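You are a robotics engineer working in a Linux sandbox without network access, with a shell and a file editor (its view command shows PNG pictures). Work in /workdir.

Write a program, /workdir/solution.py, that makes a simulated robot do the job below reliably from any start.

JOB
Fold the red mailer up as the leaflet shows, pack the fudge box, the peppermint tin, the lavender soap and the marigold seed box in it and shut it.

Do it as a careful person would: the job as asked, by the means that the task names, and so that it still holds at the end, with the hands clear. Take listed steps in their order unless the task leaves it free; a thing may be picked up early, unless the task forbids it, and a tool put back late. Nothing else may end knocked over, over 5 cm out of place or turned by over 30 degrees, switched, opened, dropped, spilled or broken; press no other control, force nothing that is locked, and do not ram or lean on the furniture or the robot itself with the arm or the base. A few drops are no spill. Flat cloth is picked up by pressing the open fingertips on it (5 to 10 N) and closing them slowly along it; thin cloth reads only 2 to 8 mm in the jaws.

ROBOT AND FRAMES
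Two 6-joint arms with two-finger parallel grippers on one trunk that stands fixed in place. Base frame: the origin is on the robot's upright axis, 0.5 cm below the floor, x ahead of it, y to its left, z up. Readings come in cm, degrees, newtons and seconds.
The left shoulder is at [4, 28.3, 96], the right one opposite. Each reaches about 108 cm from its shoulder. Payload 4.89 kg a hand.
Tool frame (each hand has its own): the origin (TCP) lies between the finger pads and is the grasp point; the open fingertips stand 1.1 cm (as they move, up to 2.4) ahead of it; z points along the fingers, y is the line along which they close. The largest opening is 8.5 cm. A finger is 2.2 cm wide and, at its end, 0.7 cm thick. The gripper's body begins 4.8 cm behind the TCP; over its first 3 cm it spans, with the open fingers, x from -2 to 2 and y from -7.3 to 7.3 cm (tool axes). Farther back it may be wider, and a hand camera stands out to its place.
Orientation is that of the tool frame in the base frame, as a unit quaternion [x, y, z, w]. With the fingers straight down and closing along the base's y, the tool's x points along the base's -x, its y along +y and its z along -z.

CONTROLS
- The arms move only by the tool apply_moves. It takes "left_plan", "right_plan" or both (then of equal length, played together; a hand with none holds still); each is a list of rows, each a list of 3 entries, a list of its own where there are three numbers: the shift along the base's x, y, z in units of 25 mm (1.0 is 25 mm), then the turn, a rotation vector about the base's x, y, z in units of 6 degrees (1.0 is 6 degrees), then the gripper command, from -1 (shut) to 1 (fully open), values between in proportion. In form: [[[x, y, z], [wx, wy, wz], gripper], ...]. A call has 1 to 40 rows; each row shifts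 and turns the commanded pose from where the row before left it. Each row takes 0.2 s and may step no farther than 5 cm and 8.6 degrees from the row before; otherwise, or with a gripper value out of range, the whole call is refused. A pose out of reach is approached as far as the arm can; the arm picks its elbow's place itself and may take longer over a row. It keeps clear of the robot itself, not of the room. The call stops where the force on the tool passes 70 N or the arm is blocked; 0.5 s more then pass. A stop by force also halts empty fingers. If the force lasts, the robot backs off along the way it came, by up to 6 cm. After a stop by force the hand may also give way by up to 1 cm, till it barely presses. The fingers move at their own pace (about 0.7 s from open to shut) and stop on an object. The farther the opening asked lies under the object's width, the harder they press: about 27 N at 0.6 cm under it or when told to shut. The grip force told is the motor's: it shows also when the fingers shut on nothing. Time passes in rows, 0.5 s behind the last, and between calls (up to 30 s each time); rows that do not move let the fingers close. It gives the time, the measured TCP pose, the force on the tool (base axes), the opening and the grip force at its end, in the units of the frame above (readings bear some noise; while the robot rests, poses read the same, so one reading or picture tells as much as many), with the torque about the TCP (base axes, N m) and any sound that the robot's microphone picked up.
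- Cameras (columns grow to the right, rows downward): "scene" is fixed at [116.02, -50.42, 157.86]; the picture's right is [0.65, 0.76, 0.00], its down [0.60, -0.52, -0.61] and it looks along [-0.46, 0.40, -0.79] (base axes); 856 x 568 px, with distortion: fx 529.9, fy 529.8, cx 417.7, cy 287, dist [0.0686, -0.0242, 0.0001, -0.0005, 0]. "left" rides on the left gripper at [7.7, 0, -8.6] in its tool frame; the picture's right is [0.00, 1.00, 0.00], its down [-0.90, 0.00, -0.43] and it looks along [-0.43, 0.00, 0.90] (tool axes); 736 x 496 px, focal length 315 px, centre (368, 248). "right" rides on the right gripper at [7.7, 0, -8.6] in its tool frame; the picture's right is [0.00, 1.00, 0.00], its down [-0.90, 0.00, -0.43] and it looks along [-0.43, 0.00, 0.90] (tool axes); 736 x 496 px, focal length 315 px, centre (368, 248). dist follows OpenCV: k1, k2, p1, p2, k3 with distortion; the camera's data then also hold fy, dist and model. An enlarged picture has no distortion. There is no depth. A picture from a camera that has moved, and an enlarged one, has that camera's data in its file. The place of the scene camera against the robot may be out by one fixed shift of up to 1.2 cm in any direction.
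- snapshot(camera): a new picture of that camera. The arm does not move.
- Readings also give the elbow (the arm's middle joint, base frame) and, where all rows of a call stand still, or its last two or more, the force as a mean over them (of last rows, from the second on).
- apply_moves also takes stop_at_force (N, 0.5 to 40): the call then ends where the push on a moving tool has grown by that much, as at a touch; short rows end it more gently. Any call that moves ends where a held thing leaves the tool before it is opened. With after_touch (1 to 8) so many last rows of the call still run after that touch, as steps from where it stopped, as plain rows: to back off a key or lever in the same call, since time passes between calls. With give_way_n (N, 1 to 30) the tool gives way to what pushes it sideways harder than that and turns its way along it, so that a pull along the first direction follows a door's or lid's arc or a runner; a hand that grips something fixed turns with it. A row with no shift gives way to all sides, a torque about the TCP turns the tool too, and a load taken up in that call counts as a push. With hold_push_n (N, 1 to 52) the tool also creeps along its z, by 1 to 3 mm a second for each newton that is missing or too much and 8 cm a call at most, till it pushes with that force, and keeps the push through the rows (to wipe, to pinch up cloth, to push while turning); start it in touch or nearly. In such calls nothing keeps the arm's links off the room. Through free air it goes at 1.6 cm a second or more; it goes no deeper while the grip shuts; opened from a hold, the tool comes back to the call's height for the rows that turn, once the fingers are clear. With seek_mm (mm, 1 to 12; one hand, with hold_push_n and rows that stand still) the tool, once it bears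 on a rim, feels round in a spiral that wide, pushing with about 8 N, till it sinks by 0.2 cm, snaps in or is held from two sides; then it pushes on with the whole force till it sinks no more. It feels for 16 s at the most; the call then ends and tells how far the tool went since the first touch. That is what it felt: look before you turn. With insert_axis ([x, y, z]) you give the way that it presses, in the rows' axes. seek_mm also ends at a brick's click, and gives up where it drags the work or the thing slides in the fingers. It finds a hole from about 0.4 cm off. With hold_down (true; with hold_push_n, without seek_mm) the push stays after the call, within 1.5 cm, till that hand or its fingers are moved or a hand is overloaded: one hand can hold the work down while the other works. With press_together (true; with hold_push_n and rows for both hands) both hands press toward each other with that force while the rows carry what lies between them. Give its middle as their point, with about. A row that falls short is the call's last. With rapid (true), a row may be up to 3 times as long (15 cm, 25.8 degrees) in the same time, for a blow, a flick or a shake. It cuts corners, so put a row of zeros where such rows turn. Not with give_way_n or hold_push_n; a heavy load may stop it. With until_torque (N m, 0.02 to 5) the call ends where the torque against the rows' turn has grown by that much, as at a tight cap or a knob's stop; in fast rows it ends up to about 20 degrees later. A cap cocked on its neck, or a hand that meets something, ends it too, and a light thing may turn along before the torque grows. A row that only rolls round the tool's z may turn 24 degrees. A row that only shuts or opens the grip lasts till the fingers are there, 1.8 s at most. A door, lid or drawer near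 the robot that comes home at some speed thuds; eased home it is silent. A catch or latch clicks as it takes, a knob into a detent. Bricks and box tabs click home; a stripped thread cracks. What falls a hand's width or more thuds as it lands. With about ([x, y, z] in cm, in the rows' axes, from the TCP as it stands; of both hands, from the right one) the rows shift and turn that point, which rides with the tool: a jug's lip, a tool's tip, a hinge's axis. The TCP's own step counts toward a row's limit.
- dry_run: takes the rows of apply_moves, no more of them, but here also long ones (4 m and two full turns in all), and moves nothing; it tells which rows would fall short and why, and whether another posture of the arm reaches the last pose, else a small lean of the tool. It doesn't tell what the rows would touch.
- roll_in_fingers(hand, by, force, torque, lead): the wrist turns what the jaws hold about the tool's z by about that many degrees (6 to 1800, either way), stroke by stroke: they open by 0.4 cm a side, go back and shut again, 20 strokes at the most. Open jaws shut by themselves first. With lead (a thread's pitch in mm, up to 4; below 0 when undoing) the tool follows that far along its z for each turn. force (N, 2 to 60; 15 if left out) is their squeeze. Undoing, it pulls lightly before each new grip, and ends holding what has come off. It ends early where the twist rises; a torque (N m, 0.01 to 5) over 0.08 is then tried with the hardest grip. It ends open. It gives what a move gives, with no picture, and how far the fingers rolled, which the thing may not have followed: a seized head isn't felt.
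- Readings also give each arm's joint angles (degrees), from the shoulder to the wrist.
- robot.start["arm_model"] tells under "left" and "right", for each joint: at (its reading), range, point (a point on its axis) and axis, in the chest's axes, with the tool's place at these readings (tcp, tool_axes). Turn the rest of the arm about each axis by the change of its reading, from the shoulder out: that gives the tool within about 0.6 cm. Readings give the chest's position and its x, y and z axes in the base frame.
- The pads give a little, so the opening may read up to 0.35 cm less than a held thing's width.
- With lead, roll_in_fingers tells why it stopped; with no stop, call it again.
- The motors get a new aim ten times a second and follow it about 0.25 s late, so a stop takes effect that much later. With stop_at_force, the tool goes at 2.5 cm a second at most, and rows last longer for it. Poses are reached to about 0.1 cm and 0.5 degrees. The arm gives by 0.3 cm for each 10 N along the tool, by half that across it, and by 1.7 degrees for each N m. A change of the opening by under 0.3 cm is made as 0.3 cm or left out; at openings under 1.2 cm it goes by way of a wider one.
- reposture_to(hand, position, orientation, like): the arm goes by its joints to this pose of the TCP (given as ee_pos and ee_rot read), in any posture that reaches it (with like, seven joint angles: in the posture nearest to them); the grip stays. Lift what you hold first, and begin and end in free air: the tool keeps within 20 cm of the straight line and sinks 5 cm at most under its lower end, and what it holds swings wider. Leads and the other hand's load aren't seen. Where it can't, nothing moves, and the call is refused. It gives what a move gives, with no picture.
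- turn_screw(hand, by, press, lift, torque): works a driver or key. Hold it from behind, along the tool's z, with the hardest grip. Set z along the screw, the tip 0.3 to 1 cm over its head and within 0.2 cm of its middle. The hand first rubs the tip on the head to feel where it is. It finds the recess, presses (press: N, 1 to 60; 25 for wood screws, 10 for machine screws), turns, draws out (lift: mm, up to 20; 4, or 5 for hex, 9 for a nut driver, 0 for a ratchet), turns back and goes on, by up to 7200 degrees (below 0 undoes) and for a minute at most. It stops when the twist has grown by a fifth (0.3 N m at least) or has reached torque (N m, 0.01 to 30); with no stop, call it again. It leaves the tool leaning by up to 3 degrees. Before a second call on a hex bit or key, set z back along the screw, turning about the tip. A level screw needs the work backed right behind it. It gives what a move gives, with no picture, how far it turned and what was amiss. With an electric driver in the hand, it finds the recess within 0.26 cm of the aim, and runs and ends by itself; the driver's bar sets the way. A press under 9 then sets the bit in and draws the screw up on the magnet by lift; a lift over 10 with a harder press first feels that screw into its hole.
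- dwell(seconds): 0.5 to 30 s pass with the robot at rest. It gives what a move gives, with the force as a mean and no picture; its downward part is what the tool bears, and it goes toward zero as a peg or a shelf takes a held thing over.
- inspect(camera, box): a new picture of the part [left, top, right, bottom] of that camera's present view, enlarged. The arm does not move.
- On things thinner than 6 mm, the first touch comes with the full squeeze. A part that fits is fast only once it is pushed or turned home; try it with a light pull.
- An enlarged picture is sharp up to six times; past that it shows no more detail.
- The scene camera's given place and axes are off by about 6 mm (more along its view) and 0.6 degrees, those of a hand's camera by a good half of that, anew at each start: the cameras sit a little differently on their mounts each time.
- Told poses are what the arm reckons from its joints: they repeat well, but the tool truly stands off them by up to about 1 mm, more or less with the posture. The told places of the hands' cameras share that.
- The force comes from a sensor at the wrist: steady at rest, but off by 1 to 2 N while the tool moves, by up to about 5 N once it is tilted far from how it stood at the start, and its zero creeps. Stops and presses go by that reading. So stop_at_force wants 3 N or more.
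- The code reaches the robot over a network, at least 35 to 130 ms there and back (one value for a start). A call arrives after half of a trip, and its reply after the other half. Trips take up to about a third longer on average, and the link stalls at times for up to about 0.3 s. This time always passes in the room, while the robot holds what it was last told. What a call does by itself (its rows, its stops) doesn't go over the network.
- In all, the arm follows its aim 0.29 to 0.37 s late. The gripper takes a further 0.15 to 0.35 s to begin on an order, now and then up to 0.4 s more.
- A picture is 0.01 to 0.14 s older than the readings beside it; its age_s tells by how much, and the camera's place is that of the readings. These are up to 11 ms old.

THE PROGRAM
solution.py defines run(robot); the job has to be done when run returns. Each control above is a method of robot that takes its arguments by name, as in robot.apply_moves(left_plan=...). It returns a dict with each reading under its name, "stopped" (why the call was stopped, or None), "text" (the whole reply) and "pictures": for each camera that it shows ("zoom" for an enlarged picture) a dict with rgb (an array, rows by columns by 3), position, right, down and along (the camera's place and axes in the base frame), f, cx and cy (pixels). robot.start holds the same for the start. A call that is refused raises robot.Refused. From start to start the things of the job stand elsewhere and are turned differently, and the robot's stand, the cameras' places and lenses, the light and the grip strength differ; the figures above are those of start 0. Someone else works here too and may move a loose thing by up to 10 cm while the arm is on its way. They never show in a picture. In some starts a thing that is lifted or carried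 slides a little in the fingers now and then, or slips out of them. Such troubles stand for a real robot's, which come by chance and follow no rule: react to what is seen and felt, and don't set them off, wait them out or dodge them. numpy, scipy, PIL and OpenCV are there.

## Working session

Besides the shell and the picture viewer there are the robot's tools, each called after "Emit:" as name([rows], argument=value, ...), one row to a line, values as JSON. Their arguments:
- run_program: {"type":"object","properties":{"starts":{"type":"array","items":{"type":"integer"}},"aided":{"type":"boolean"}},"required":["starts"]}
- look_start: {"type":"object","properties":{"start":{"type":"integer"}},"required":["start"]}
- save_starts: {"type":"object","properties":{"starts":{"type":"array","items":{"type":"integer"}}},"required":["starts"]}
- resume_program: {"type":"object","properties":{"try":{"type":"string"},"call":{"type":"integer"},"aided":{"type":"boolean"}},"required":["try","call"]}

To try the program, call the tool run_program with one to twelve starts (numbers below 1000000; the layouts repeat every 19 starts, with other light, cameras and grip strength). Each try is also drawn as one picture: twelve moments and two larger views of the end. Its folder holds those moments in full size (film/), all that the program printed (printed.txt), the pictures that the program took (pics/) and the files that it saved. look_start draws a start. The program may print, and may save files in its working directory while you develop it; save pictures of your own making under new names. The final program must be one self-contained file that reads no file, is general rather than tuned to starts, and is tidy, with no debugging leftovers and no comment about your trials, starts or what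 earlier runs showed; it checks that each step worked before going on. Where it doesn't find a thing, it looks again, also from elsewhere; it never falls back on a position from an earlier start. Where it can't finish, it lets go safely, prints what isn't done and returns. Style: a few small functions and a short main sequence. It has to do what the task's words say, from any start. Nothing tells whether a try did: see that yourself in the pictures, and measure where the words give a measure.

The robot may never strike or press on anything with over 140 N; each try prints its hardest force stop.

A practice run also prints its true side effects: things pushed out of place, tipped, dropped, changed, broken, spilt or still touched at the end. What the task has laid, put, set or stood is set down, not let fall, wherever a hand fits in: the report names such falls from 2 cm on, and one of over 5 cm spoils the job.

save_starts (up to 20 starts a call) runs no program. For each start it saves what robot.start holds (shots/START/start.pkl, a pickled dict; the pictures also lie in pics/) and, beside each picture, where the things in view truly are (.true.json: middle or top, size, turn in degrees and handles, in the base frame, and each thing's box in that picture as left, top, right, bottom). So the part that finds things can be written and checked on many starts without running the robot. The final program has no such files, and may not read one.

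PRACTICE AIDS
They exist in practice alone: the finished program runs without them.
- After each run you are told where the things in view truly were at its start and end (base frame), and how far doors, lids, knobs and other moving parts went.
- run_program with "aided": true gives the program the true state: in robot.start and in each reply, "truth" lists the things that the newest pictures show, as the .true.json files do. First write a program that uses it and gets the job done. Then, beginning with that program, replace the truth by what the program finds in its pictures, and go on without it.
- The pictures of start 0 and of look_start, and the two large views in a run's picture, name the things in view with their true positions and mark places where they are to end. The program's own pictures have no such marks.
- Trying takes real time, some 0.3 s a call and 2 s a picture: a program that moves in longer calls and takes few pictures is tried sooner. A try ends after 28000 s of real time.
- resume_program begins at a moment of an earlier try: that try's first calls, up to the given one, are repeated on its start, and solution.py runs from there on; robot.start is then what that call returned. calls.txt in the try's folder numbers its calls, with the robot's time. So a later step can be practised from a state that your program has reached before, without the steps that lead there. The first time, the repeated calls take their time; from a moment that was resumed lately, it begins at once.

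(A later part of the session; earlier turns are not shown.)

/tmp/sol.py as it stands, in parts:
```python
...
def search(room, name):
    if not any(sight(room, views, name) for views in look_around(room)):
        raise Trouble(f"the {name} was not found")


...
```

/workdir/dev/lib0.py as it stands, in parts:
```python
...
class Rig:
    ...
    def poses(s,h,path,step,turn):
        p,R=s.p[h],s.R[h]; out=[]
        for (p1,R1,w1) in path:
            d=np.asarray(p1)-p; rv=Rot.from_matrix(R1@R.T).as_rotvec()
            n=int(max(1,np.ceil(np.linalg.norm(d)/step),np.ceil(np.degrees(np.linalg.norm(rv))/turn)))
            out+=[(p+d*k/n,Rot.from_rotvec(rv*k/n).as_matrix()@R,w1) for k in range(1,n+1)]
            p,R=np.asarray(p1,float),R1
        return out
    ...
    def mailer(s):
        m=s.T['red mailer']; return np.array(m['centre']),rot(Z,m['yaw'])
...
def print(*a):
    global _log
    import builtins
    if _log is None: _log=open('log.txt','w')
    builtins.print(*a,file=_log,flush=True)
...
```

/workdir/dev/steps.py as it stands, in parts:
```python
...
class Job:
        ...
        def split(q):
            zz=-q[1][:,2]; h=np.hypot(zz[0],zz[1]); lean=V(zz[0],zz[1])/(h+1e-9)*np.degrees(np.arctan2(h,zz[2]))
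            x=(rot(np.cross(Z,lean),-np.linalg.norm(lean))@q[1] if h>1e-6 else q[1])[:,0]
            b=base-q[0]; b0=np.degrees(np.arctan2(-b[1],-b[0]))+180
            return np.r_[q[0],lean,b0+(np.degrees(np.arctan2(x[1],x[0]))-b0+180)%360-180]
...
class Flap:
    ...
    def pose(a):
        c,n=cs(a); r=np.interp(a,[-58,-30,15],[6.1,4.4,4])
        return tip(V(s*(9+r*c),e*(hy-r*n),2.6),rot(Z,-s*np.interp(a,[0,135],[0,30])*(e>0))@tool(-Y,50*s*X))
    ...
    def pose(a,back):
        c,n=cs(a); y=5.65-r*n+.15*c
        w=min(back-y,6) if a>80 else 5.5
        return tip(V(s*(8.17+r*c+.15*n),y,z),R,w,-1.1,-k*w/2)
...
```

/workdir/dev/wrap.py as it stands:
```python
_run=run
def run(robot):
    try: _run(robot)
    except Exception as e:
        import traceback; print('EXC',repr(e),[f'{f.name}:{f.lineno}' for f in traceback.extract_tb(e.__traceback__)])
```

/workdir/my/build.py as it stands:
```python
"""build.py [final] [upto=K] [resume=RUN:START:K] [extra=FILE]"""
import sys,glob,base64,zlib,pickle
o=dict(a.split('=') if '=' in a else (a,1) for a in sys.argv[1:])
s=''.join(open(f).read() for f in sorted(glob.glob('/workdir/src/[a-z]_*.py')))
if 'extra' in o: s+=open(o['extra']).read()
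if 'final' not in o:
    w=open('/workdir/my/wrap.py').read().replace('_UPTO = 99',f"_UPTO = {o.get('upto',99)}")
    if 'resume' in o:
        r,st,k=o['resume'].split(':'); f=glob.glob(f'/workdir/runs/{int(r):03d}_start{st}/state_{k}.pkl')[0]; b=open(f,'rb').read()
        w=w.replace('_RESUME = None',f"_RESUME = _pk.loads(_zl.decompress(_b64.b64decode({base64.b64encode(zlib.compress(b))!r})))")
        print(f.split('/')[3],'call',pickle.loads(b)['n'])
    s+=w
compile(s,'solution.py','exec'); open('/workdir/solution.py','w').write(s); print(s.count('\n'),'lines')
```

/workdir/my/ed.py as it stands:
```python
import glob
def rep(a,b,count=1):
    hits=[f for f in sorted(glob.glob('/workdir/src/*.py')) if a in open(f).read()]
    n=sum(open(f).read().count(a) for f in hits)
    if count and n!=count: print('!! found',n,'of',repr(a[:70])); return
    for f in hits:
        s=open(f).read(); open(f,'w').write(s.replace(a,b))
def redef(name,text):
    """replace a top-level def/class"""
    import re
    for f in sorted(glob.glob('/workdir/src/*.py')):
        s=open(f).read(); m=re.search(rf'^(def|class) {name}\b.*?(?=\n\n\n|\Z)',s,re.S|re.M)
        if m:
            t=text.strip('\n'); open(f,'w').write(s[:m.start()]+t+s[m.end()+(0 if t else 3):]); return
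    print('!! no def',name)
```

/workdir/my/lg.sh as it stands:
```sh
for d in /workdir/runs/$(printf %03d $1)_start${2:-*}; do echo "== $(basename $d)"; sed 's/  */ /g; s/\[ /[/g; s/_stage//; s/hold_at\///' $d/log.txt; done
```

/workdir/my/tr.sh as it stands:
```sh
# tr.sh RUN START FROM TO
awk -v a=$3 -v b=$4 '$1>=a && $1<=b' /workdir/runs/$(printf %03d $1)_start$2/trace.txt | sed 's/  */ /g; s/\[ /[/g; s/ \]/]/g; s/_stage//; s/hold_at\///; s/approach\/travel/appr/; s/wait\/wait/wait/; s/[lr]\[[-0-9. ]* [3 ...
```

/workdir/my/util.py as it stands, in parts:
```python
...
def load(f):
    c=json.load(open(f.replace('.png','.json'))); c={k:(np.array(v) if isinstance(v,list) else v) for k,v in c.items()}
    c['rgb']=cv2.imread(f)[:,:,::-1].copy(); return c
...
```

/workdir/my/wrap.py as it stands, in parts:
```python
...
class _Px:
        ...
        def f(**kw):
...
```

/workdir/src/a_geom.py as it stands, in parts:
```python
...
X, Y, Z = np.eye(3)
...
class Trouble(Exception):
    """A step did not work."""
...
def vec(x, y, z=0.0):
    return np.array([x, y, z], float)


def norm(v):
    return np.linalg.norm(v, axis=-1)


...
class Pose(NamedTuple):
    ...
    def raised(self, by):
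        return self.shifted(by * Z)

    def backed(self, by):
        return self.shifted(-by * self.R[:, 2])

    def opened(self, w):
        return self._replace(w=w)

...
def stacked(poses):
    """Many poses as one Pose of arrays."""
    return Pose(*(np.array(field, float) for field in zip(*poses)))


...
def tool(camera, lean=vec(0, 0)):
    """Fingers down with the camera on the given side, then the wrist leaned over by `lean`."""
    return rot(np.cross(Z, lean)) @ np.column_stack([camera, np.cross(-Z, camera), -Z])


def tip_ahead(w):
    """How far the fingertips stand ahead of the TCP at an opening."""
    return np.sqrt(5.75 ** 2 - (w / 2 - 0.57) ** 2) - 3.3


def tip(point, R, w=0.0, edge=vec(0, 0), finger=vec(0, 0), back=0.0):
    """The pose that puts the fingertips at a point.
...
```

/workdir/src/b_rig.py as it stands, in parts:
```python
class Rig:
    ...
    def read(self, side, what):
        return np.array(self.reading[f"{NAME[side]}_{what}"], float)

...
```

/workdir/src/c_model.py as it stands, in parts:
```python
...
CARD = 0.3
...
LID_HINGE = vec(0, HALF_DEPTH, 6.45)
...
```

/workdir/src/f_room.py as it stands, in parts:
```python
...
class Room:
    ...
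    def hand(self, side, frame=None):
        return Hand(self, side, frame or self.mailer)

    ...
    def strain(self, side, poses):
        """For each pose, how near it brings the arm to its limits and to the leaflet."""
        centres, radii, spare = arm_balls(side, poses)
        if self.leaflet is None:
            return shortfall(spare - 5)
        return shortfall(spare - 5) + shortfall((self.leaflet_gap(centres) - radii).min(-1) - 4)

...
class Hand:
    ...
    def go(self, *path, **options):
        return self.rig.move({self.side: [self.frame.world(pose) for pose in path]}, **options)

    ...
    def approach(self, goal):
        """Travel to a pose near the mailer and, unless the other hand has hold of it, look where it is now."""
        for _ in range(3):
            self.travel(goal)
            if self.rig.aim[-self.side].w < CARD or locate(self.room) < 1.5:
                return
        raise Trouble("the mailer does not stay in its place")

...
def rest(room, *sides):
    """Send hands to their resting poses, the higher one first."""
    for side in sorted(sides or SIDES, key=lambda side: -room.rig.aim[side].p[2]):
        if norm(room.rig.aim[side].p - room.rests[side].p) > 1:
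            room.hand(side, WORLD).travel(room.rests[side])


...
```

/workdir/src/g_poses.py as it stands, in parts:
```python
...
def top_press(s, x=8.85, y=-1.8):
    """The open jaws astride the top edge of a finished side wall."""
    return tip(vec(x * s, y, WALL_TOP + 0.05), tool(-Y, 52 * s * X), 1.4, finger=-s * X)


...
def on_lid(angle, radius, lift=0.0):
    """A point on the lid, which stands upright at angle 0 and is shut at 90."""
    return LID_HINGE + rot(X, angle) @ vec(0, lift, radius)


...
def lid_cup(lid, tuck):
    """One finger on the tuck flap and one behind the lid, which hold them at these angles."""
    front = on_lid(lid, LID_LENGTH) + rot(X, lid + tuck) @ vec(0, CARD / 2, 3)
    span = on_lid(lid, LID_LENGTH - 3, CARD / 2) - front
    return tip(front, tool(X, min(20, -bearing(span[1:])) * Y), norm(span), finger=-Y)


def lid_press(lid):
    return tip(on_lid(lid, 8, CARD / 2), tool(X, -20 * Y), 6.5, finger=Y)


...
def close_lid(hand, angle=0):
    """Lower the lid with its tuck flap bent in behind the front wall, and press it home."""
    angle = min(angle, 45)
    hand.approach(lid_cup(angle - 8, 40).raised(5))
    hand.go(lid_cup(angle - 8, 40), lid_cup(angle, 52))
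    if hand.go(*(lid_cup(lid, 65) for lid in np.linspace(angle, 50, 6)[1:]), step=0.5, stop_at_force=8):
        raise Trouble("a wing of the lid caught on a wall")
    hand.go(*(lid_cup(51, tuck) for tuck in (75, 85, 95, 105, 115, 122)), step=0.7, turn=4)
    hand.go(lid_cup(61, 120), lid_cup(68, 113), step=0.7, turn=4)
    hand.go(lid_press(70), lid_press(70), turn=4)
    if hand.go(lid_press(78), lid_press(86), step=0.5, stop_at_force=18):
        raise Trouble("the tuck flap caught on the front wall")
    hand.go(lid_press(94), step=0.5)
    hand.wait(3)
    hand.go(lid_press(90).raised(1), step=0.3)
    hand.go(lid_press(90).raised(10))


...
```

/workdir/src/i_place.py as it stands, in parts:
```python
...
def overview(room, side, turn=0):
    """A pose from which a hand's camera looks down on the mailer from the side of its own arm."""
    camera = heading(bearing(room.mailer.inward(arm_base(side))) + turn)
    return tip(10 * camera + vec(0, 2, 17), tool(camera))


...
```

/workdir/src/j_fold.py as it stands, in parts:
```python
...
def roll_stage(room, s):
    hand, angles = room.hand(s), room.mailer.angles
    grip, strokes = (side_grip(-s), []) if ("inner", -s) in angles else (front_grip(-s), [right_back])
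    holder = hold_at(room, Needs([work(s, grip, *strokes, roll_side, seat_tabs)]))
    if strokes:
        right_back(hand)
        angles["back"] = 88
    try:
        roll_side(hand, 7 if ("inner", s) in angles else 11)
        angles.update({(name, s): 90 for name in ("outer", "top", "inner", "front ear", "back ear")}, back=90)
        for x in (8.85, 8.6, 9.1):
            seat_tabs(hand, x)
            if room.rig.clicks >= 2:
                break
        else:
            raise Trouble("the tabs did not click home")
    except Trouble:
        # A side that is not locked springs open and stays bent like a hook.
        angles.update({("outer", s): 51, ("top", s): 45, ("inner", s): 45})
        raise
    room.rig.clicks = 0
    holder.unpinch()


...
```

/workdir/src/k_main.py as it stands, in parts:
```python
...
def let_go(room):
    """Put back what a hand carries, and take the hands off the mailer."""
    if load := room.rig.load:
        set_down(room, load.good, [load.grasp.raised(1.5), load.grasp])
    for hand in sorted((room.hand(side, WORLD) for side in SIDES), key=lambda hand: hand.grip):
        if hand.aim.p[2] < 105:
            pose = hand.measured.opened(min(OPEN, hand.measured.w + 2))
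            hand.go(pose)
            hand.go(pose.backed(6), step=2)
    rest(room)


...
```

```bash
cd /workdir && python3 - <<'EOF'
import sys; sys.path.insert(0,'my')
from ed import *
rep('''    return tip(10 * camera + vec(0, 2, 17), tool(camera))''','''    poses = [tip(distance * camera + vec(0, 2, 17), tool(camera)) for distance in range(10, 35, 4)]
    return poses[np.argmin(room.strain(side, stacked(map(room.mailer.world, poses))) + np.arange(len(poses)))]''')
rep('''            hand.go(pose.backed(6), step=2)
    rest(room)''','''            with suppress(Trouble):
                hand.go(pose.backed(6), step=2)
    rest(room)''')
EOF
sh my/tr.sh 58 23 96 108 | cut -c1-190; echo; sh my/tr.sh 58 32 60 70 | cut -c1-200; grep -A3 'STOP 67' runs/058_start32/log.txt | cut -c1-200; grep -B8 'STOP 67' runs/058_start32/log.txt | cut -c1-120
```

```text
96 get_under/pry l[3.5 3.4 2.5] F[-4 -4 28] w6.12 g10 r[3.8 -14.3 3.4] F[0 0 1] w1.27 e[-1 -1 1] -0 
97 get_under/pry l[3.5 3.4 2.5] F[-5 -3 28] w6.12 g10 r[3.7 -14.1 2.5] F[0 -3 8] w1.27 e[0 0 1] -0 
98 get_under/pry l[3.6 3.6 2.5] F[-3 -1 27] w6.12 g8 r[3.8 -13.1 2.5] F[2 -6 1] w1.27 e[0 2 1] -0 
99 get_under/pry l[3.6 3.7 2.5] F[-2 1 26] w6.12 g8 r[3.3 -13.1 2.7] F[2 -5 1] w1.27 e[0 3 1] -0 fw=4
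100 get_under/pry l[3.6 3.7 2.5] F[-3 3 27] w6.12 g9 r[3.5 -13.1 3.5] F[0 -8 -1] w1.27 e[0 4 1] -0 fw=20
101 get_under/pry l[3.6 3.7 2.5] F[-3 3 26] w6.12 g10 r[3.5 -11.7 5.6] F[-2 -6 2] w1.27 e[0 4 1] -0 fw=43
102 front/fold_front l[3.6 3.7 2.5] F[-2 4 26] w6.12 g9 r[3.5 -4.1 5.2] F[-1 -4 6] w1.27 e[0 4 1] -0 fw=137 lfe=-3 rfe=-3
103 fold_front/bear l[3.7 3.8 2.6] F[-1 1 3] w6.0 r[3.6 -3.7 5.] F[-2 1 6] w1.27 e[1 6 1] -0 fw=140 lfe=-13 rfe=-13
104 let_go l[3.7 3.9 2.6] F[1 1 2] w6.0 r[3.6 -3.8 5.1] F[0 0 2] w3.27 g1 e[1 9 1] -0 fw=134 lfe=-6 rfe=-6
105 let_go l[3.7 3.8 2.6] F[0 1 2] w6.0 g1 r[3.6 -6.3 10.3] F[0 1 1] w3.27 e[1 8 1] -0 fw=75
106 let_go l[3.7 3.8 2.5] F[0 0 0] w8.0 r[3.5 -6.3 10.2] F[-1 2 1] w3.27 e[1 8 1] -0 
107 let_go l[3.7 6.3 7.9] F[0 0 -1] w8.0 r[3.5 -6.3 10.2] F[0 2 1] w3.27 e[1 8 1] -0 
108 rest/travel l[3.7 6.3 7.9] F[0 0 -1] w8.0 e[1 8 1] -0 

63 push_along/follow l[-13.6 -2. 2.4] F[-2 0 3] w0.0 g34 r[19.1 4.4 2.5] F[1 -2 4] w0.0 g32 e[28 10 0] 35 
67 push_along/follow l[-16. 5.4 2.4] F[0 0 0] w0.0 g34 r[15.4 -5.8 2.4] F[0 0 2] w0.0 g32 e[-3 -7 0] 7 
68 let_go l[-15.9 5.6 2.4] F[-2 1 0] w0.0 g34 r[15.4 -5.8 2.5] F[1 -1 3] w2.03 e[-3 -6 0] 6 
69 let_go l[-15.9 5.6 2.4] F[0 0 0] w0.0 g34 r[15.3 -5.8 8.4] F[0 0 0] w1.99 e[-2 -6 0] 6 
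70 let_go l[-15.8 5.8 2.5] F[0 0 0] w1.99 r[15.3 -5.8 8.4] F[0 0 0] w1.99 e[8 -6 0] 5 
  STOP 67 front_stage/push_blank/push_along/follow stopped in row 3 (right hand): the force on the tool passed 
  TROUBLE 67 an arm was held up: stopped in row 3 (right hand): the force on the tool passed its limit at 70 N (the readings are from after the stop); the commanded pose is now the measured one ['fron
  loc 78 p20 measure 2.2 n380 e[-4 -1  0] 0 
  meas 78 p20 front:0 | 
  place 15 [52.1 -2.5] -93
  place 15 [54.1 -2.5] -69
  place 13 [60.1 -2.5] -63
  sight p7 peppe True [40.9 -7. ] 4 e[ 4. -1.] 0 ds[-0.8 -0.2  0.2] tilt0
  sight p8 laven True [ 86.9 -11.1] 131 e[-5.  1.] -1 ds[-0.8 -0.3 -0. ] tilt0
  loc 56 p11 push_blank 0.6 n227 e[ 2 -5  0] -0 
  loc 62 p14 push_blank/push_along 0.5 n207 e[ 0 -5  0] 0 
  loc 66 p17 push_blank/push_along 0.5 n168 e[-5 -3  0] -1 
  STOP 67 front_stage/push_blank/push_along/follow stopped in row 3 (right hand): the force on the tool passed 
```

```bash
cd /workdir && cat > /tmp/b.py <<'EOF'
import glob,re,numpy as np,sys
for d in sorted(glob.glob('runs/05[468]_start*')):
    out={}
    for l in open(d+'/trace.txt'):
        w=l.split()[1]
        if '/bear' in w:
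            F=[np.linalg.norm([int(x) for x in f.split()]) for f in re.findall(r'F\[([-0-9 ]*)\] w1\.[0-9]',l)]
            out.setdefault(w.split('/')[1][5:],[]).append(int(F[0]) if F else -1)
    print(d[5:],{k:v[::2] for k,v in out.items()})
EOF
python3 /tmp/b.py; grep STOP runs/058_start23/log.txt | head -2; sh my/tr.sh 58 23 120 135 | grep -E 'fold_front' | cut -c1-170
```

```text
054_start12 {'front': [25, 13]}
054_start13 {'front': [21, 12], 'back': [30, 40, 40, 30, 19, 15, 15, 15, 15, 15, 15, 15, 14, 15, 15, 14, 15, 15, 15, 14, 15]}
054_start14 {'front': [26, 15], 'back': [33, 40, 26, 21, 18, 13, 13, 13, 11, 11, 11, 11, 11, 11, 11, 11, 11, 11, 11, 11, 11]}
054_start15 {'front': [19, 11], 'back': [29, 38, 36, 31, 26, 24, 20, 17, 17, 16, 13, 13, 13, 12, 12, 12, 12, 11, 8, 9, 9]}
054_start16 {'front': [17, 11], 'back': [38, 41, 44, 47, 46, 46, 47, 44, 44, 39, 36, 31, 26, 22, 19, 17, 14, 13, 13, 13, 13]}
054_start18 {'front': [-1, 10], 'back': [30, 39, 22, 15, 11, 11, 11, 11, 11, 11, 11, 11, 10, 10, 10, 10, 10, 10, 10, 10, 11]}
054_start5 {'front': [23, 8, 7, 8, 8, 8, 8, 8, 8, 8, 7, 8, 8, 8, 7, 7, 8, 8, 7, 7, 8], 'back': [21, 16, 14]}
054_start7 {'front': [29, 14], 'back': [24, 22, 15]}
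054_start9 {'front': [21, 4, 11, 5, 8, 7, 7, 7, 7, 7, 7, 7, 7, 7, 6, 6, 6, 6, 7, 6, 7], 'back': [22, 24, 8, 8, 8, 8, 8, 8, 8, 8, 8, 8, 8, 8, 8, 8, 8, 8, 8, 8, 8]}
056_start12 {'front': [25, 12], 'back': [26, 30, 18, 12, 12, 12, 12, 12, 12, 11, 11, 11, 11, 11, 11, 11, 11, 11, 11, 11, 11]}
056_start14 {'front': [24, 13], 'back': [30, 40, 27, 22, 19, 16, 13, 12, 12, 12, 12, 12, 11, 12, 12, 12, 11, 11, 11, 11, 11]}
056_start19 {'front': [23, 13], 'back': [29, 37, 39, 30, 20, 15, 13, 13, 13, 13, 13, 13, 13, 13, 13, 13, 13, 13, 13, 13, 13]}
056_start20 {'front': [29, 15], 'back': [28, 35, 18, 13, 12, 12, 12, 10, 10, 11, 10, 10, 10, 11, 10, 10, 10, 10, 10, 11, 10]}
056_start22 {'front': [25, 11], 'back': [27, 24, 16]}
056_start28 {'front': [24, 10], 'back': [25, 26, 13, 11, 11, 11, 11, 10, 10, 10, 10, 9, 9, 9, 9, 9, 9, 9, 9, 9, 9]}
056_start30 {'front': [22, 14], 'back': [29, 38, 35, 29, 25, 19, 16, 12, 12, 12, 12, 12, 12, 12, 12, 12, 12, 12, 12, 12, 12]}
056_start34 {'front': [19, 12], 'back': [36, 40, 42, 45, 43, 40, 33, 24, 17, 14, 14, 13, 13, 13, 12, 11, 11, 11, 11, 12, 11]}
056_start5 {'front': [23, 10], 'back': [21, 17, 16]}
056_start7 {'front': [29, 12], 'back': [25, 21, 15]}
058_start21 {'front': [25, 10], 'back': [22, 26, 15, 14, 12, 10, 10, 10, 10, 10, 10, 10, 10, 10, 10, 10, 9, 9, 10, 9, 9]}
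058_start23 {'front': [6, 13], 'back': [28, 34, 17, 10, 9, 10, 9, 9, 9, 9, 9, 9, 10, 10, 9, 10, 9, 10, 9, 9, 9]}
058_start25 {'front': [24, 12], 'back': [30, 36, 26, 20, 12, 11, 11, 11, 11, 11, 11, 11, 11, 11, 11, 11, 11, 11, 11, 11, 11]}
058_start27 {'front': [-1, 9], 'back': [28, 36, 30, 25, 20, 18, 16, 14, 13, 13, 12, 11, 11, 11, 11, 11, 11, 11, 11, 11, 11]}
058_start28 {}
058_start29 {'front': [29, 16], 'back': [25, 19, 14]}
058_start32 {'front': [21, 11], 'back': [28, 39, 36, 30, 26, 22, 21, 19, 16, 15, 13, 13, 12, 12, 12, 12, 12, 12, 12, 12, 12]}
058_start35 {'front': [26, 12], 'back': [29, 34, 18]}
058_start36 {'front': [29, 14], 'back': [28, 31, 11, 10, 10, 10, 11, 10, 10, 10, 10, 10, 10, 10, 10, 10, 10, 10, 10, 10, 10]}
058_start37 {'front': [24, 12], 'back': [39, 47, 45, 29]}
  STOP 27 front_stage/push_blank/clear_zone/move_aside/set_down/travel stopped in row 9 (left hand): the held thing left the tool; 
  STOP 103 front_stage/fold_front/bear stopped in row 1 (left hand): the force on the tool passed i
127 fold_front/get_under l[3.5 3.3 2.5] F[-6 -3 28] w6.12 g10 r[3.5 -11. 6.] F[0 1 2] w1.27 e[0 0 1] -0 
128 front/fold_front l[3.5 3.3 2.5] F[-4 -3 28] w6.12 g10 r[3.5 -4.4 5.] F[0 -5 5] w1.32 e[0 0 1] -0 fw=138 lfe=-8 rfe=-8
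129 fold_front/bear l[3.5 3.7 2.5] F[-2 5 26] w6.12 g9 r[3.6 -3.4 4.4] F[0 -17 20] w1.32 e[0 4 1] -0 fw=149 lfe=-30 rfe=-30
132 front/fold_front l[3.5 3.7 2.5] F[-2 5 27] w6.12 g9 r[3.5 -13.5 11.4] F[0 2 1] w1.27 e[0 4 1] -0 fw=90 rfe=-30
```

```bash
cd /workdir && ls runs/058_start32/pics | sed -n 25,45p | tr '\n' ' '; sed -n 60,70p runs/058_start32/calls.txt | cut -c1-200; sh my/tr.sh 58 32 56 60 | cut -c1-200;  grep -n STOP runs/054_start13/log.txt | head -2; sh my/tr.sh 54 13 50 75 | grep follow | cut -c1-200
```

```text
070_left.json 070_left.png 071_right.json 071_right.png 076_scene.json 076_scene.png 077_left.json 077_left.png 078_right.json 078_right.png 080_scene.json 080_scene.png 081_left.json 081_left.png 082_right.json 082_right.png 094_scene.json 094_scene.png 095_left.json 095_left.png 096_right.json 60 124.4 s snapshot
61 124.7 s snapshot
62 124.8 s snapshot
63 128.3 s apply_moves
64 128.5 s snapshot
65 128.7 s snapshot
66 128.9 s snapshot
67 130.7 s apply_moves
68 132.1 s apply_moves
69 133.4 s apply_moves
70 135.1 s apply_moves
57 push_along/follow l[-15.7 7.8 2.4] F[3 0 5] w0.0 g34 r[15.8 -7.8 2.4] F[3 1 8] w0.0 g32 e[2 -5 0] -0 
58 push_along/follow l[-15.1 7.2 2.4] F[-1 1 2] w0.0 g34 r[15.1 -7.2 2.5] F[2 -2 3] w0.0 g32 e[3 -4 0] 1 
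59 push_along/follow l[-12.9 1.2 2.4] F[-1 -1 2] w0.0 g34 r[20. 7.3 2.5] F[0 -2 3] w0.0 g32 e[36 41 0] 36 
17:  STOP 67 front_stage/push_blank/push_along/follow stopped in row 5 (right hand): the force on the tool passed 
57 push_along/follow l[-15.7 7.7 2.4] F[0 -2 5] w0.0 g54 r[15.9 -7.8 2.5] F[3 -1 8] w0.0 g54 e[2 -6 0] -0 
58 push_along/follow l[-15.1 7.2 2.4] F[-1 1 3] w0.0 g54 r[15.2 -7.1 2.5] F[1 -2 3] w0.0 g54 e[1 -3 0] 1 
59 push_along/follow l[-12.8 1. 2.4] F[-2 -1 4] w0.0 g54 r[20. 7.1 2.4] F[0 -3 3] w0.0 g54 e[34 38 0] 35 
63 push_along/follow l[-13.5 -2.2 2.4] F[-2 0 5] w0.0 g54 r[19.3 4.3 2.4] F[2 -1 4] w0.0 g54 e[27 8 0] 35 
67 push_along/follow l[-16.4 2.3 2.4] F[0 1 1] w0.0 g54 r[16.6 -2.1 2.5] F[0 0 0] w0.0 g54 e[2 -4 0] 19 
```

```bash
cd /workdir && python3 - <<'EOF'
from PIL import Image
import json
d='runs/058_start32/pics/'
a=Image.open(d+'069_scene.png'); b=Image.open(d+'071_right.png')
im=Image.new('RGB',(a.width+b.width,568)); im.paste(a,(0,0)); im.paste(b,(a.width,0)); im.resize((1200,428)).save('/tmp/v.png')
for n in ('070_left','071_right'): 
    j=json.load(open(d+n+'.json')); print({k:j[k] for k in j if k in('position','along','right')})
EOF
```

```text
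{'position': [77.45, 7.8, 87.54], 'right': [0.988, 0.1544, -0.0016], 'along': [0.0656, -0.4288, -0.901]}
{'position': [44.27, 18.18, 87.63], 'right': [0.9874, 0.1583, -0.0025], 'along': [0.0661, -0.4268, -0.9019]}
```

View /tmp/v.png

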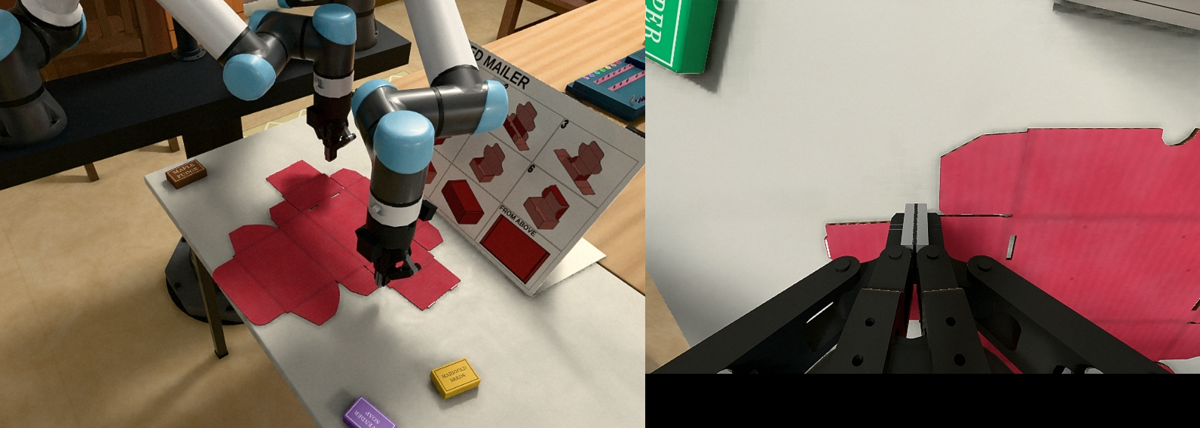

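```bash
cd /workdir && ls runs/058_start32 | grep -v -E 'meas_|state_'; cat runs/058_start32/printed.txt | cut -c1-300; grep -c . runs/058_start32/calls.txt; grep -h 'passed its\|passed' runs/05[468]_start*/log.txt | grep STOP | cut -c1-120; sh my/lg.sh 58 37 | sed -n '/#16/,$p' | cut -c1-170; sh my/lg.sh 58 32 | sed -n '/#3 /,/#4 /p' | cut -c1-150
```

```text
calls.txt
film
film.png
log.txt
pics
printed.txt
solution.py
trace.txt
Stopped because the marigold seed box could not be packed. Not done: packing the marigold seed box, shutting the lid.
1098
  STOP 67 front_stage/push_blank/push_along/follow stopped in row 5 (right hand): the force on the tool passed 
  STOP 335 roll_stage/right_back/approach/travel stopped in row 12 (left hand): the force on the tool passed 
  STOP 408 roll_stage/right_back stopped in row 4 (left hand): the force on the tool passed i
  STOP 432 roll_stage/right_back stopped in row 5 (left hand): the force on the tool passed i
  STOP 103 front_stage/fold_front/bear stopped in row 1 (left hand): the force on the tool passed i
  STOP 67 front_stage/push_blank/push_along/follow stopped in row 3 (right hand): the force on the tool passed 
#16 shutting the lid call 635 t=1155
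 place 13 [58.5 -7.8] -77
 loc 640 p127 lid/press 0.1 n359 e[0 -2 1] -0 
 loc 647 p130 lid/close_lid 0.2 n264 e[1 -1 1] -1 
 loc 665 p133 measure 0.1 n322 e[1 -1 1] 0 fw=91 llw=89 l=49 tf=55
 meas 665 p133 tuck:90 lid:54 | 
 loc 668 p136 measure 0.0 n320 e[1 -1 1] 0 
 meas 668 p136 tuck:54 lid:51 | 
#16 shutting the lid call 668 t=1209
 place 13 [58.4 -7.6] -77
 loc 673 p139 lid/press 0.3 n234 e[-1 -2 1] 0 
 loc 680 p142 lid/close_lid 0.1 n161 e[0 -2 1] -0 
 loc 698 p145 measure 0.2 n520 e[1 -1 1] 0 l=92 tf=88
 meas 698 p145 tuck:90 lid:90 | 
END 698 t=1262 bw=91 fw=90 lbe=90 lfe=90 liw=85 llw=89 low=90 lwt=94 l=92 rbe=90 rfe=90 riw=96 rlw=89 row=90 rwt=83 tf=88
#3 the left ears call 219 t=389
 place 5 [64.5 -6. ] -40
 loc 224 p55 pinch 0.2 n231 e[2 -2 0] 0 
 loc 249 p58 measure 0.5 n377 e[-1 -2 0] -0 bw=79 fw=89 lbe=81 lfe=92
 meas 249 p58 back ear:-30 front ear:84 back:78 front:93 | 
 loc 252 p61 measure 0.1 n383 e[0 -1 0] -0 
 meas 252 p61 back ear:75 front ear:84 back:78 front:93 | 
#3 the left ears call 252 t=458
 place 3 [58.9 -4.1] -40
 loc 257 p64 pinch 0.2 n275 e[1 -2 0] -0 
 loc 278 p67 measure 0.5 n431 e[-1 -2 0] -0 bw=86
 meas 278 p67 back ear:84 front ear:84 back:87 front:93 | 
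#4 the right ears call 278 t=512
```

```bash
cd /workdir && sh my/tr.sh 58 37 648 665 | sed 's/ l\[[^]]*\]//' | cut -c1-150; sh my/tr.sh 58 37 681 698 | sed 's/ l\[[^]]*\]//' | cut -c1-150;  grep -l 'STOP.*right_back' runs/05*/log.txt
```

```text
648 lid/close_lid F[0 -3 26] w1.66 g10 r[0. 6.7 20.4] F[0 0 2] w5.74 e[1 -1 1] -1 
649 lid/close_lid F[0 -2 26] w1.66 g10 r[0.1 -2.5 14.2] F[-2 0 3] w5.25 g1 e[1 -1 1] -1 l=52 tf=56
650 lid/close_lid F[1 -1 26] w1.66 g10 r[0.1 -2.8 13.3] F[0 -7 4] w3.29 g3 e[0 -1 1] 0 bw=87 l=59 tf=118
651 lid/close_lid F[1 -2 26] w1.66 g10 r[0.1 -4.5 10.6] F[-1 -6 2] w3.59 g1 e[0 -1 1] 0 l=74 tf=109
652 lid/close_lid F[0 -2 26] w1.66 g10 r[0.1 -5.2 9.9] F[-1 1 2] w6.51 g2 e[0 -1 1] 0 l=66 tf=73
653 lid/close_lid F[1 -2 26] w1.66 g10 r[0.1 -5.8 7.7] F[1 -1 2] w6.51 g1 e[0 -1 1] 0 l=84 tf=62
654 lid/close_lid F[1 -1 26] w1.66 g10 r[0.1 -5.8 7.2] F[1 -3 13] w6.59 g5 e[0 -1 1] 0 l=87 tf=47
655 close_lid/wait F[0 -1 26] w1.66 g10 r[0.1 -5.8 7.2] F[1 -3 13] w6.59 g4 e[0 -1 1] 0 
656 lid/close_lid F[0 -2 26] w1.66 g10 r[0.1 -5.9 8.1] F[0 0 0] w6.47 e[0 -1 1] 0 l=81 tf=52
657 lid/close_lid F[0 -1 25] w1.66 g10 r[0.1 -5.9 17.1] F[0 -1 0] w6.47 e[0 -1 1] 0 bw=91 l=54 tf=55
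658 lid/release F[0 0 1] w2.0 r[0.1 -5.9 17.1] F[0 -1 0] w6.47 e[1 -1 1] 0 llw=89 l=49
659 rest/travel F[0 -1 1] w2.0 e[1 -1 1] 0 
660 travel/wait F[0 0 1] w2.0 e[1 -1 1] 0 
661 rest/travel e[1 -1 1] 0 
662 travel/wait e[1 -1 1] 0 
681 lid/close_lid F[0 -2 25] w1.63 g10 r[-0. -1.8 15.] F[0 0 2] w5.48 e[0 -2 1] -0 
682 lid/close_lid F[0 -3 25] w1.63 g10 r[0.1 -2.6 14.1] F[0 0 1] w5.22 e[0 -2 1] -0 l=52 tf=59
683 lid/close_lid F[0 -2 25] w1.63 g10 r[0. -2.9 13.3] F[2 -6 3] w3.18 g2 e[0 -1 1] -0 bw=87 l=58 tf=115
684 lid/close_lid F[0 -2 25] w1.63 g11 r[0. -4.5 10.6] F[2 -5 1] w3.63 g2 e[0 -1 1] -0 l=74 tf=106
685 lid/close_lid F[0 -2 26] w1.63 g10 r[-0. -5.5 9.8] F[0 -1 0] w6.51 e[0 -1 1] -0 tf=100
686 lid/close_lid F[0 -2 25] w1.63 g10 r[-0. -6. 7.7] F[0 -1 2] w6.51 e[0 -1 1] -0 bw=89 l=86 tf=93
687 lid/close_lid F[0 -2 26] w1.63 g10 r[-0. -6. 6.8] F[1 -2 4] w6.55 g1 e[0 -1 1] -0 l=92 tf=88
688 close_lid/wait F[0 -2 25] w1.63 g10 r[-0. -6. 6.8] F[1 -2 4] w6.55 g1 e[0 -1 1] -0 
689 lid/close_lid F[0 -2 25] w1.63 g10 r[-0. -6. 8.1] F[0 -1 0] w6.51 e[0 -1 1] -0 
690 lid/close_lid F[0 -2 25] w1.63 g10 r[-0. -6. 17.1] F[0 -1 -1] w6.51 e[0 -1 1] -0 
691 lid/release F[0 0 1] w1.96 r[0. -6. 17.1] F[0 -1 -1] w6.51 e[-1 -1 1] -0 
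692 rest/travel F[0 -1 1] w1.96 e[-1 -1 1] -0 
693 travel/wait F[0 -1 1] w1.96 e[-1 -1 1] -0 
694 rest/travel e[-1 -1 1] -0 
695 travel/wait e[-1 -1 1] -0 
runs/054_start5/log.txt
```

```bash
cd /workdir && cat > /tmp/b.py <<'EOF'
import glob,re,numpy as np,sys
for d in sorted(glob.glob('runs/'+sys.argv[1]+'_start*')):
    st={}; out=[]
    for l in open(d+'/trace.txt'):
        st.update(re.findall(r' (l|tf)=(-?\d+)',l))
        if l.split()[1].endswith('close_lid'): out.append(f"{st.get('l')}/{st.get('tf')}")
    if out: print(d[5:].replace('start',''),*out[1:])
EOF
python3 /tmp/b.py '05[468]'; sed -n 1,45p src/c_model.py; cat > /tmp/c.py <<'EOF'
import sys; sys.path.insert(0,'/workdir')
exec(''.join(open(f'/workdir/src/{n}').read() for n in ('a_geom.py','c_model.py','g_poses.py')))
np.set_printoptions(precision=2,suppress=True)
def fing(p,k): return p.p+p.R@vec(0,k*np.sign(Y@p.R[:,1])*p.w/2,tip_ahead(p.w))
for p in (lid_cup(51,122),lid_cup(61,120),lid_cup(68,113),lid_cup(72,110),lid_cup(68,113).opened(6.5),lid_press(70),lid_press(74),lid_press(78)):
    b=fing(p,1)-LID_HINGE
    print(p.p,p.R[:,2],round(p.w,1),'front',fing(p,-1),'back',fing(p,1),'r',norm(b).round(1),'ang',np.degrees(np.arctan2(-b[1],b[2])).round())
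EOF
python3 /tmp/c.py
```

```text
054_13 51/58 56/114 72/106 68/104 84/94 92/88 92/88 92/88
054_15 50/61 54/110 69/103 69/103 83/96 91/88 91/88 91/88
054_16 52/55 56/106 72/102 68/102 84/95 92/88 92/88 92/88
054_18 50/60 53/115 69/107 69/69 84/60 87/45 87/45 84/45 84/45 50/45 52/54 58/110 74/103 74/100 85/94 92/88 92/88 92/88
054_7 50/58 53/117 70/108 70/102 84/95 92/88 92/88 92/88
054_9 49/63 49/118 66/111 66/104 84/95 92/88 92/88 92/88
056_12 51/59 55/114 67/108 67/104 84/95 91/88 91/88 91/88
056_14 49/60 52/114 69/107 67/104 84/95 91/88 91/88 91/88
056_19 51/57 56/114 72/106 68/103 84/95 92/88 92/88 92/88
056_20 51/58 55/115 71/107 71/102 85/94 92/88 92/88 92/88
056_22 49/62 49/115 66/108 66/104 83/96 91/88 91/88 91/88
056_28 17/128 17/165 20/168 20/120 20/120 8/95 46/95 46/122 65/113 67/105 84/97 91/97 91/97 91/97 68/104 68/104 68/104 85/94 69/104 84/95 91/95 91/95 91/95 70/103 70/103 70/103 85/94 77/100 83/96 91/96 91/96 91/96
056_30 50/60 53/112 67/105 67/105 83/96 91/88 91/88 91/88
056_34 50/58 54/112 71/104 67/104 84/95 92/88 92/88 92/88
056_5 52/56 55/118 73/107 73/100 85/94 92/88 92/88 92/88
056_7 50/59 54/114 71/106 71/102 85/94 92/88 92/88 92/88
058_21 49/60 52/114 65/108 65/104 83/96 91/88 91/88 91/88
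058_23 51/59 55/115 71/108 71/102 84/95 92/88 92/88 92/88
058_25 51/57 56/115 72/106 67/104 84/95 91/88 91/88 91/88
058_27 50/61 56/112 71/104 68/104 84/95 92/88 92/88 92/88
058_29 50/60 55/118 67/110 67/104 83/96 92/88 92/88 92/88
058_35 50/58 55/114 72/105 72/102 84/95 92/88 92/88 92/88
058_36 50/58 54/115 69/109 69/102 84/95 92/88 92/88 92/88
058_37 52/56 59/118 74/109 66/73 84/62 87/47 81/52 54/55 49/55 52/59 58/115 74/106 74/100 86/93 92/88 92/88 92/88
# ---------------------------------------------------------------- the mailer

CARD = 0.3
HALF_DEPTH = 5.65
HALF_WIDTH = 9.33
WALL_TOP = 6.6
LID_HINGE = vec(0, HALF_DEPTH, 6.45)
LID_LENGTH = 10.97
WING_HINGE = 8.17
EARS_BENT_OUT = -33  # The side flaps push a wall's ears back while that wall is folded far over.


def die_cut():
    """Each panel's parent, a point on its crease, the crease's axis and its outline, lying flat."""
    def mirrored(half):
        return half + [(-x, y) for x, y in half[::-1]]

    ear = [(9, 5.88), (9, 11.63), (11.65, 11.45), (14.08, 10.05), (14.08, 6.27), (13.65, 5.88)]
    wing = [(8.2, 12.25), (9.05, 12.42), (9.9, 12.8), (10.7, 13.4), (11.6, 14.28), (12.5, 15.47),
            (13.38, 16.86), (13.38, 20.3), (8.17, 22.15)]
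    tuck = [(7.6, 22.92), (7.53, 26.45), (7.36, 27.2), (6.9, 27.85), (6.2, 28.3), (5.4, 28.45)]
    panels = {
        "floor": (None, (0, 0), X, mirrored([(9.33, -5.65), (9.33, 5.65)])),
        "front": ("floor", (0, -5.65), -X, mirrored([(9.05, -5.65), (9.05, -11.9)])),
        "back": ("floor", (0, 5.65), X, mirrored([(9.05, 5.65), (9.05, 11.95)])),
        "lid": ("back", (0, 11.95), X, mirrored([(8.2, 11.95), (8.17, 22.15), (8.03, 22.92)])),
        "tuck": ("lid", (0, 22.92), X, mirrored(tuck)),
    }
    for s in SIDES:
        for name, parent, crease, outline in (
                ("front ear", "front", 9, [(x, -y) for x, y in ear]),
                ("back ear", "back", 9, ear),
                ("wing", "lid", 8.17, wing),
                ("outer", "floor", 9.33, [(9.33, -5.7), (15.62, -5.7), (15.62, 5.7), (9.33, 5.7)]),
                ("top", ("outer", s), 15.62, [(15.62, -5.3), (16.32, -5.3), (16.32, 5.3), (15.62, 5.3)]),
                ("inner", ("top", s), 16.32, [(16.32, -5.3), (22.15, -4.95), (22.15, 4.95), (16.32, 5.3)])):
            panels[name, s] = (parent, (s * crease, 0), -s * Y, [(s * x, y) for x, y in outline])
    return {name: (parent, vec(*crease, CARD / 2), axis, np.array([vec(x, y, CARD / 2) for x, y in outline]))
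            for name, (parent, crease, axis, outline) in panels.items()}


PANELS = die_cut()


def along_outline(outline, step):
[ 0.   -2.8  13.18] [ 0.    0.37 -0.93] 3.2 front [ 0.   -3.39 10.39] back [ 0.   -0.45 11.58] r 8.0 ang 50.0
[ 0.   -3.86 11.62] [ 0.    0.52 -0.86] 3.3 front [ 0.   -4.04  8.77] back [ 0.   -1.25 10.45] r 8.0 ang 60.0
[ 0.   -4.47 10.48] [ 0.    0.57 -0.82] 3.6 front [ 0.   -4.62  7.56] back [ 0.   -1.68  9.57] r 8.0 ang 67.0
[ 0.   -4.74  9.79] [ 0.   0.6 -0.8] 3.7 front [ 0.   -4.83  6.84] back [ 0.   -1.88  9.06] r 8.0 ang 71.0
[ 0.   -4.47 10.48] [ 0.    0.57 -0.82] 6.5 front [ 0.   -6.13  7.17] back [ 0.   -0.78 10.85] r 7.8 ang 56.0
[ 0.   -5.48  9.9 ] [ 0.    0.34 -0.94] 6.5 front [ 0.   -7.92  7.1 ] back [ 0.   -1.82  9.33] r 8.0 ang 69.0
[ 0.   -5.66  9.37] [ 0.    0.34 -0.94] 6.5 front [ 0.   -8.11  6.58] back [ 0.  -2.   8.8] r 8.0 ang 73.0
[ 0.   -5.81  8.83] [ 0.    0.34 -0.94] 6.5 front [ 0.   -8.25  6.04] back [ 0.   -2.14  8.26] r 8.0 ang 77.0
```

```bash
cd /workdir && python3 - <<'EOF'
import sys; sys.path.insert(0,'my')
from ed import *
redef('lid_press','''
def lid_press(lid, w=6.5):
    return tip(on_lid(lid, 8, CARD / 2), tool(X, -20 * Y), w, finger=Y)
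''')
rep('''    hand.go(lid_press(70), lid_press(70), turn=4)
    if hand.go(lid_press(78), lid_press(86), step=0.5, stop_at_force=18):''','''    for lid, w in ((73, 3.9), (75, 4.7), (77, 5.6), (79, 6.5)):  # Opened at once, the jaws would let the lid rise.
        hand.go(lid_press(lid, w), turn=4)
    if hand.go(lid_press(86), step=0.5, stop_at_force=18):''')
EOF
cat > /tmp/b.py <<'EOF'
import glob,re,numpy as np,sys
for d in sorted(glob.glob('runs/'+sys.argv[1]+'_start*')):
    out=[]; on=0
    for l in open(d+'/trace.txt'):
        w=l.split()[1]
        on|= 'roll_side/expect' in w or 'seat_tabs' in w
        m=re.search(r' rwt=(\d+)',l)
        if m: last=m[1]
        if on and not out: out.append(last)
        if on and m: out.append(f"{l.split()[0]}:{w.replace('_stage','').replace('/travel','')[-22:]}={m[1]}")
    print(d[5:].replace('start',''),*out)
EOF
python3 /tmp/b.py 058
```

```text
058_21 78 404:roll/seat_tabs=95 432:roll/unpinch=93
058_23 78 377:roll/seat_tabs=95 452:wing/unpinch=92
058_25 78 376:roll/seat_tabs=81
058_27 79 318:roll/seat_tabs=81
058_28
058_29 75 372:roll/seat_tabs=95 447:wing/unpinch=92
058_32 79 393:roll/seat_tabs=88
058_35 77 328:roll/seat_tabs=95 403:wing/unpinch=92
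058_36 78 320:roll/seat_tabs=95 395:wing/unpinch=92
058_37 79 370:roll/seat_tabs=82
```

```bash
cd /workdir && sh my/tr.sh 58 25 368 379 | sed 's/ l\[[^]]*\]//' | cut -c1-150; grep click runs/058_start25/log.txt | cut -c1-80; sh my/tr.sh 58 36 318 322 | sed 's/ l\[[^]]*\]//' | cut -c1-150; grep click runs/058_start36/log.txt | cut -c1-80; sh my/tr.sh 58 27 317 319 | sed 's/ l\[[^]]*\]//' | cut -c1-150;  sh my/tr.sh 58 37 369 371 | sed 's/ l\[[^]]*\]//' | cut -c1-150; python3 /tmp/b.py '05[46]' | cut -c1-90
```

```text
368 appr/wait F[-1 0 5] w0.28 g26 r[27.4 -0.2 6.4] F[1 -1 1] w4.27 e[-2 0 1] -0 
369 roll/roll_side F[-1 1 3] w0.28 g26 r[13.3 -0.3 12.8] F[0 -1 0] w4.27 e[-2 0 1] -0 rbe=89 row=85 rwt=4
370 roll/roll_side F[0 1 2] w0.28 g26 r[8.1 -0.3 3.9] F[-1 -1 1] w3.39 g1 e[-2 0 1] -0 rfe=90 riw=61 row=89 rwt=98
371 roll/roll_side F[5 0 6] w0.32 g26 r[8.9 -0.4 3.3] F[-7 -1 1] w0.91 g24 e[-1 0 1] -0 riw=110 rwt=70
372 roll/roll_side F[0 0 3] w0.28 g26 r[9.1 -0.3 3.8] F[-1 -1 -1] w3.04 e[-2 0 1] -0 riw=101 rwt=78
373 roll/roll_side F[0 1 3] w0.28 g26 r[9.1 -0.3 11.4] F[-1 -1 -1] w3.04 e[-2 0 1] -0 
374 seat_tabs/appr F[0 0 5] w0.28 g26 r[11.3 0. 10.1] F[-1 0 2] w1.44 e[-2 0 1] -0 
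375 appr/wait F[0 1 2] w0.28 g26 r[11.3 0. 10.1] F[-1 -1 1] w1.44 e[-2 0 1] -0 
376 roll/seat_tabs F[1 1 2] w0.28 g26 r[11.3 0. 7.2] F[-1 -6 31] w1.78 g12 e[-2 0 1] -0 riw=98 rwt=81
377 roll/seat_tabs F[-1 0 4] w0.28 g26 r[11.1 -0. 11.6] F[-1 -1 1] w1.4 e[-2 0 1] -0 
378 roll/unpinch F[0 1 0] w3.46 r[11.1 0. 11.6] F[0 0 1] w1.4 e[-2 0 1] -0 
379 roll/unpinch F[0 1 0] w3.46 r[11.1 -0. 11.6] F[-1 -1 1] w1.4 e[-2 0 1] -0 
   376 roll_stage/seat_tabs heard: click, click
   402 roll_stage/seat_tabs heard: click, click
318 seat_tabs/appr F[1 -1 0] w0.28 g81 r[11.2 0.1 10.1] F[1 -3 1] w1.36 e[-1 0 -1] -0 
319 appr/wait F[1 -1 1] w0.28 g81 r[11.2 0.1 10.1] F[1 -3 0] w1.36 e[-1 0 -1] -0 
320 roll/seat_tabs F[3 1 1] w0.28 g80 r[11.2 0. 7.2] F[-1 -10 30] w1.52 g13 e[-1 0 -1] -0 riw=85 rwt=95
321 roll/seat_tabs F[1 -1 1] w0.28 g80 r[11.2 0. 11.6] F[1 -4 1] w1.36 e[-1 0 -1] -0 
322 roll/unpinch F[1 0 1] w3.48 r[11.2 0.1 11.6] F[1 -4 1] w1.36 e[-1 0 -1] -0 
   320 roll_stage/seat_tabs heard: click, click
   346 roll_stage/seat_tabs heard: click, click
317 appr/wait F[0 -1 4] w0.3 g18 r[11.2 -0.1 10.1] F[-1 1 -1] w1.44 e[-2 1 0] 0 
318 roll/seat_tabs F[2 1 3] w0.3 g18 r[11.4 -0.1 7.1] F[-1 -6 30] w2.0 g13 e[-2 1 0] 0 riw=98 rwt=81
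319 roll/seat_tabs F[0 -1 4] w0.3 g18 r[11.2 -0.1 11.6] F[-1 1 -1] w1.41 e[-3 0 0] 0 
369 appr/wait F[0 -1 8] w0.3 g43 r[11.2 0. 10.1] F[0 0 1] w1.41 e[-2 -1 1] 0 
370 roll/seat_tabs F[3 -1 11] w0.3 g43 r[11.3 0. 7.3] F[0 -7 34] w1.66 g14 e[-2 -1 1] 0 riw=97 rwt=82
371 roll/seat_tabs F[-2 0 6] w0.3 g43 r[11.2 -0.1 11.5] F[1 0 0] w1.41 e[-2 -1 1] 0 
054_12
054_13 78 395:roll/seat_tabs=92
054_14
054_15 79 444:roll/seat_tabs=95 472:roll/unpinch=93
054_16 80 427:wing/fold_wing=82
054_18 75 360:roll/seat_tabs=94 388:roll/unpinch=92
054_5 1
054_7 91 312:_side/expect/wait/wait=91 320:_side/expect/wait/wait=89 332:let_go=81 333:let
054_9 74 400:roll/seat_tabs=81
056_12 78 390:roll/seat_tabs=93 465:wing/unpinch=90
056_14 78 403:roll/seat_tabs=94 479:wing/unpinch=92
056_19 78 352:roll/seat_tabs=80
056_20 78 359:roll/seat_tabs=95 387:roll/unpinch=93
056_22 74 299:roll/seat_tabs=89 374:wing/unpinch=87
056_28 75 378:roll/seat_tabs=95 406:roll/unpinch=93
056_30 78 387:roll/seat_tabs=80
056_34 79 343:roll/seat_tabs=93 418:wing/unpinch=91
056_5 74 307:_side/expect/wait/wait=74 309:_side/expect/wait/wait=71 312:roll/roll_side=74
056_7 74 281:_side/expect/wait/wait=70 282:roll/roll_side=74 286:roll/seat_tabs=81
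```

```bash
cd /workdir && python3 - <<'EOF'
import sys; sys.path.insert(0,'my')
from ed import *
rep('''        for x in (8.85, 8.6, 9.1):
            seat_tabs(hand, x)
            if room.rig.clicks >= 2:
                break
        else:
            raise Trouble("the tabs did not click home")
''','''        seat_tabs(hand)
        if room.rig.clicks < 2:
            seat_tabs(hand, (9.1, 8.75))
        if room.rig.clicks < 2:
            raise Trouble("the tabs did not click home")
''')
redef('seat_tabs','''
def seat_tabs(hand, spots=(8.85, 8.6)):
    hand.approach(top_press(hand.side, spots[0], 0).raised(2.5))
    for x in spots:
        pose = top_press(hand.side, x, 0)
        hand.go(pose.raised(1), pose.raised(-1.3), step=0.7)
        hand.go(pose.raised(1), step=0.8)
    hand.go(pose.raised(4))
''')
EOF
python3 my/build.py resume=58:25:7 upto=9; ls runs/058_start25/state_7.pkl; grep '^#[789] ' runs/058_start25/log.txt
```

```text
058_start25 call 349
1932 lines
runs/058_start25/state_7.pkl
#7 locking the right side call 349 t=613
#8 locking the left side call 383 t=690
#9 the right lid wing call 409 t=747
```

```bash
cd /workdir && python3 my/build.py resume=58:25:7
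```

```text
058_start25 call 349
1932 lines
```

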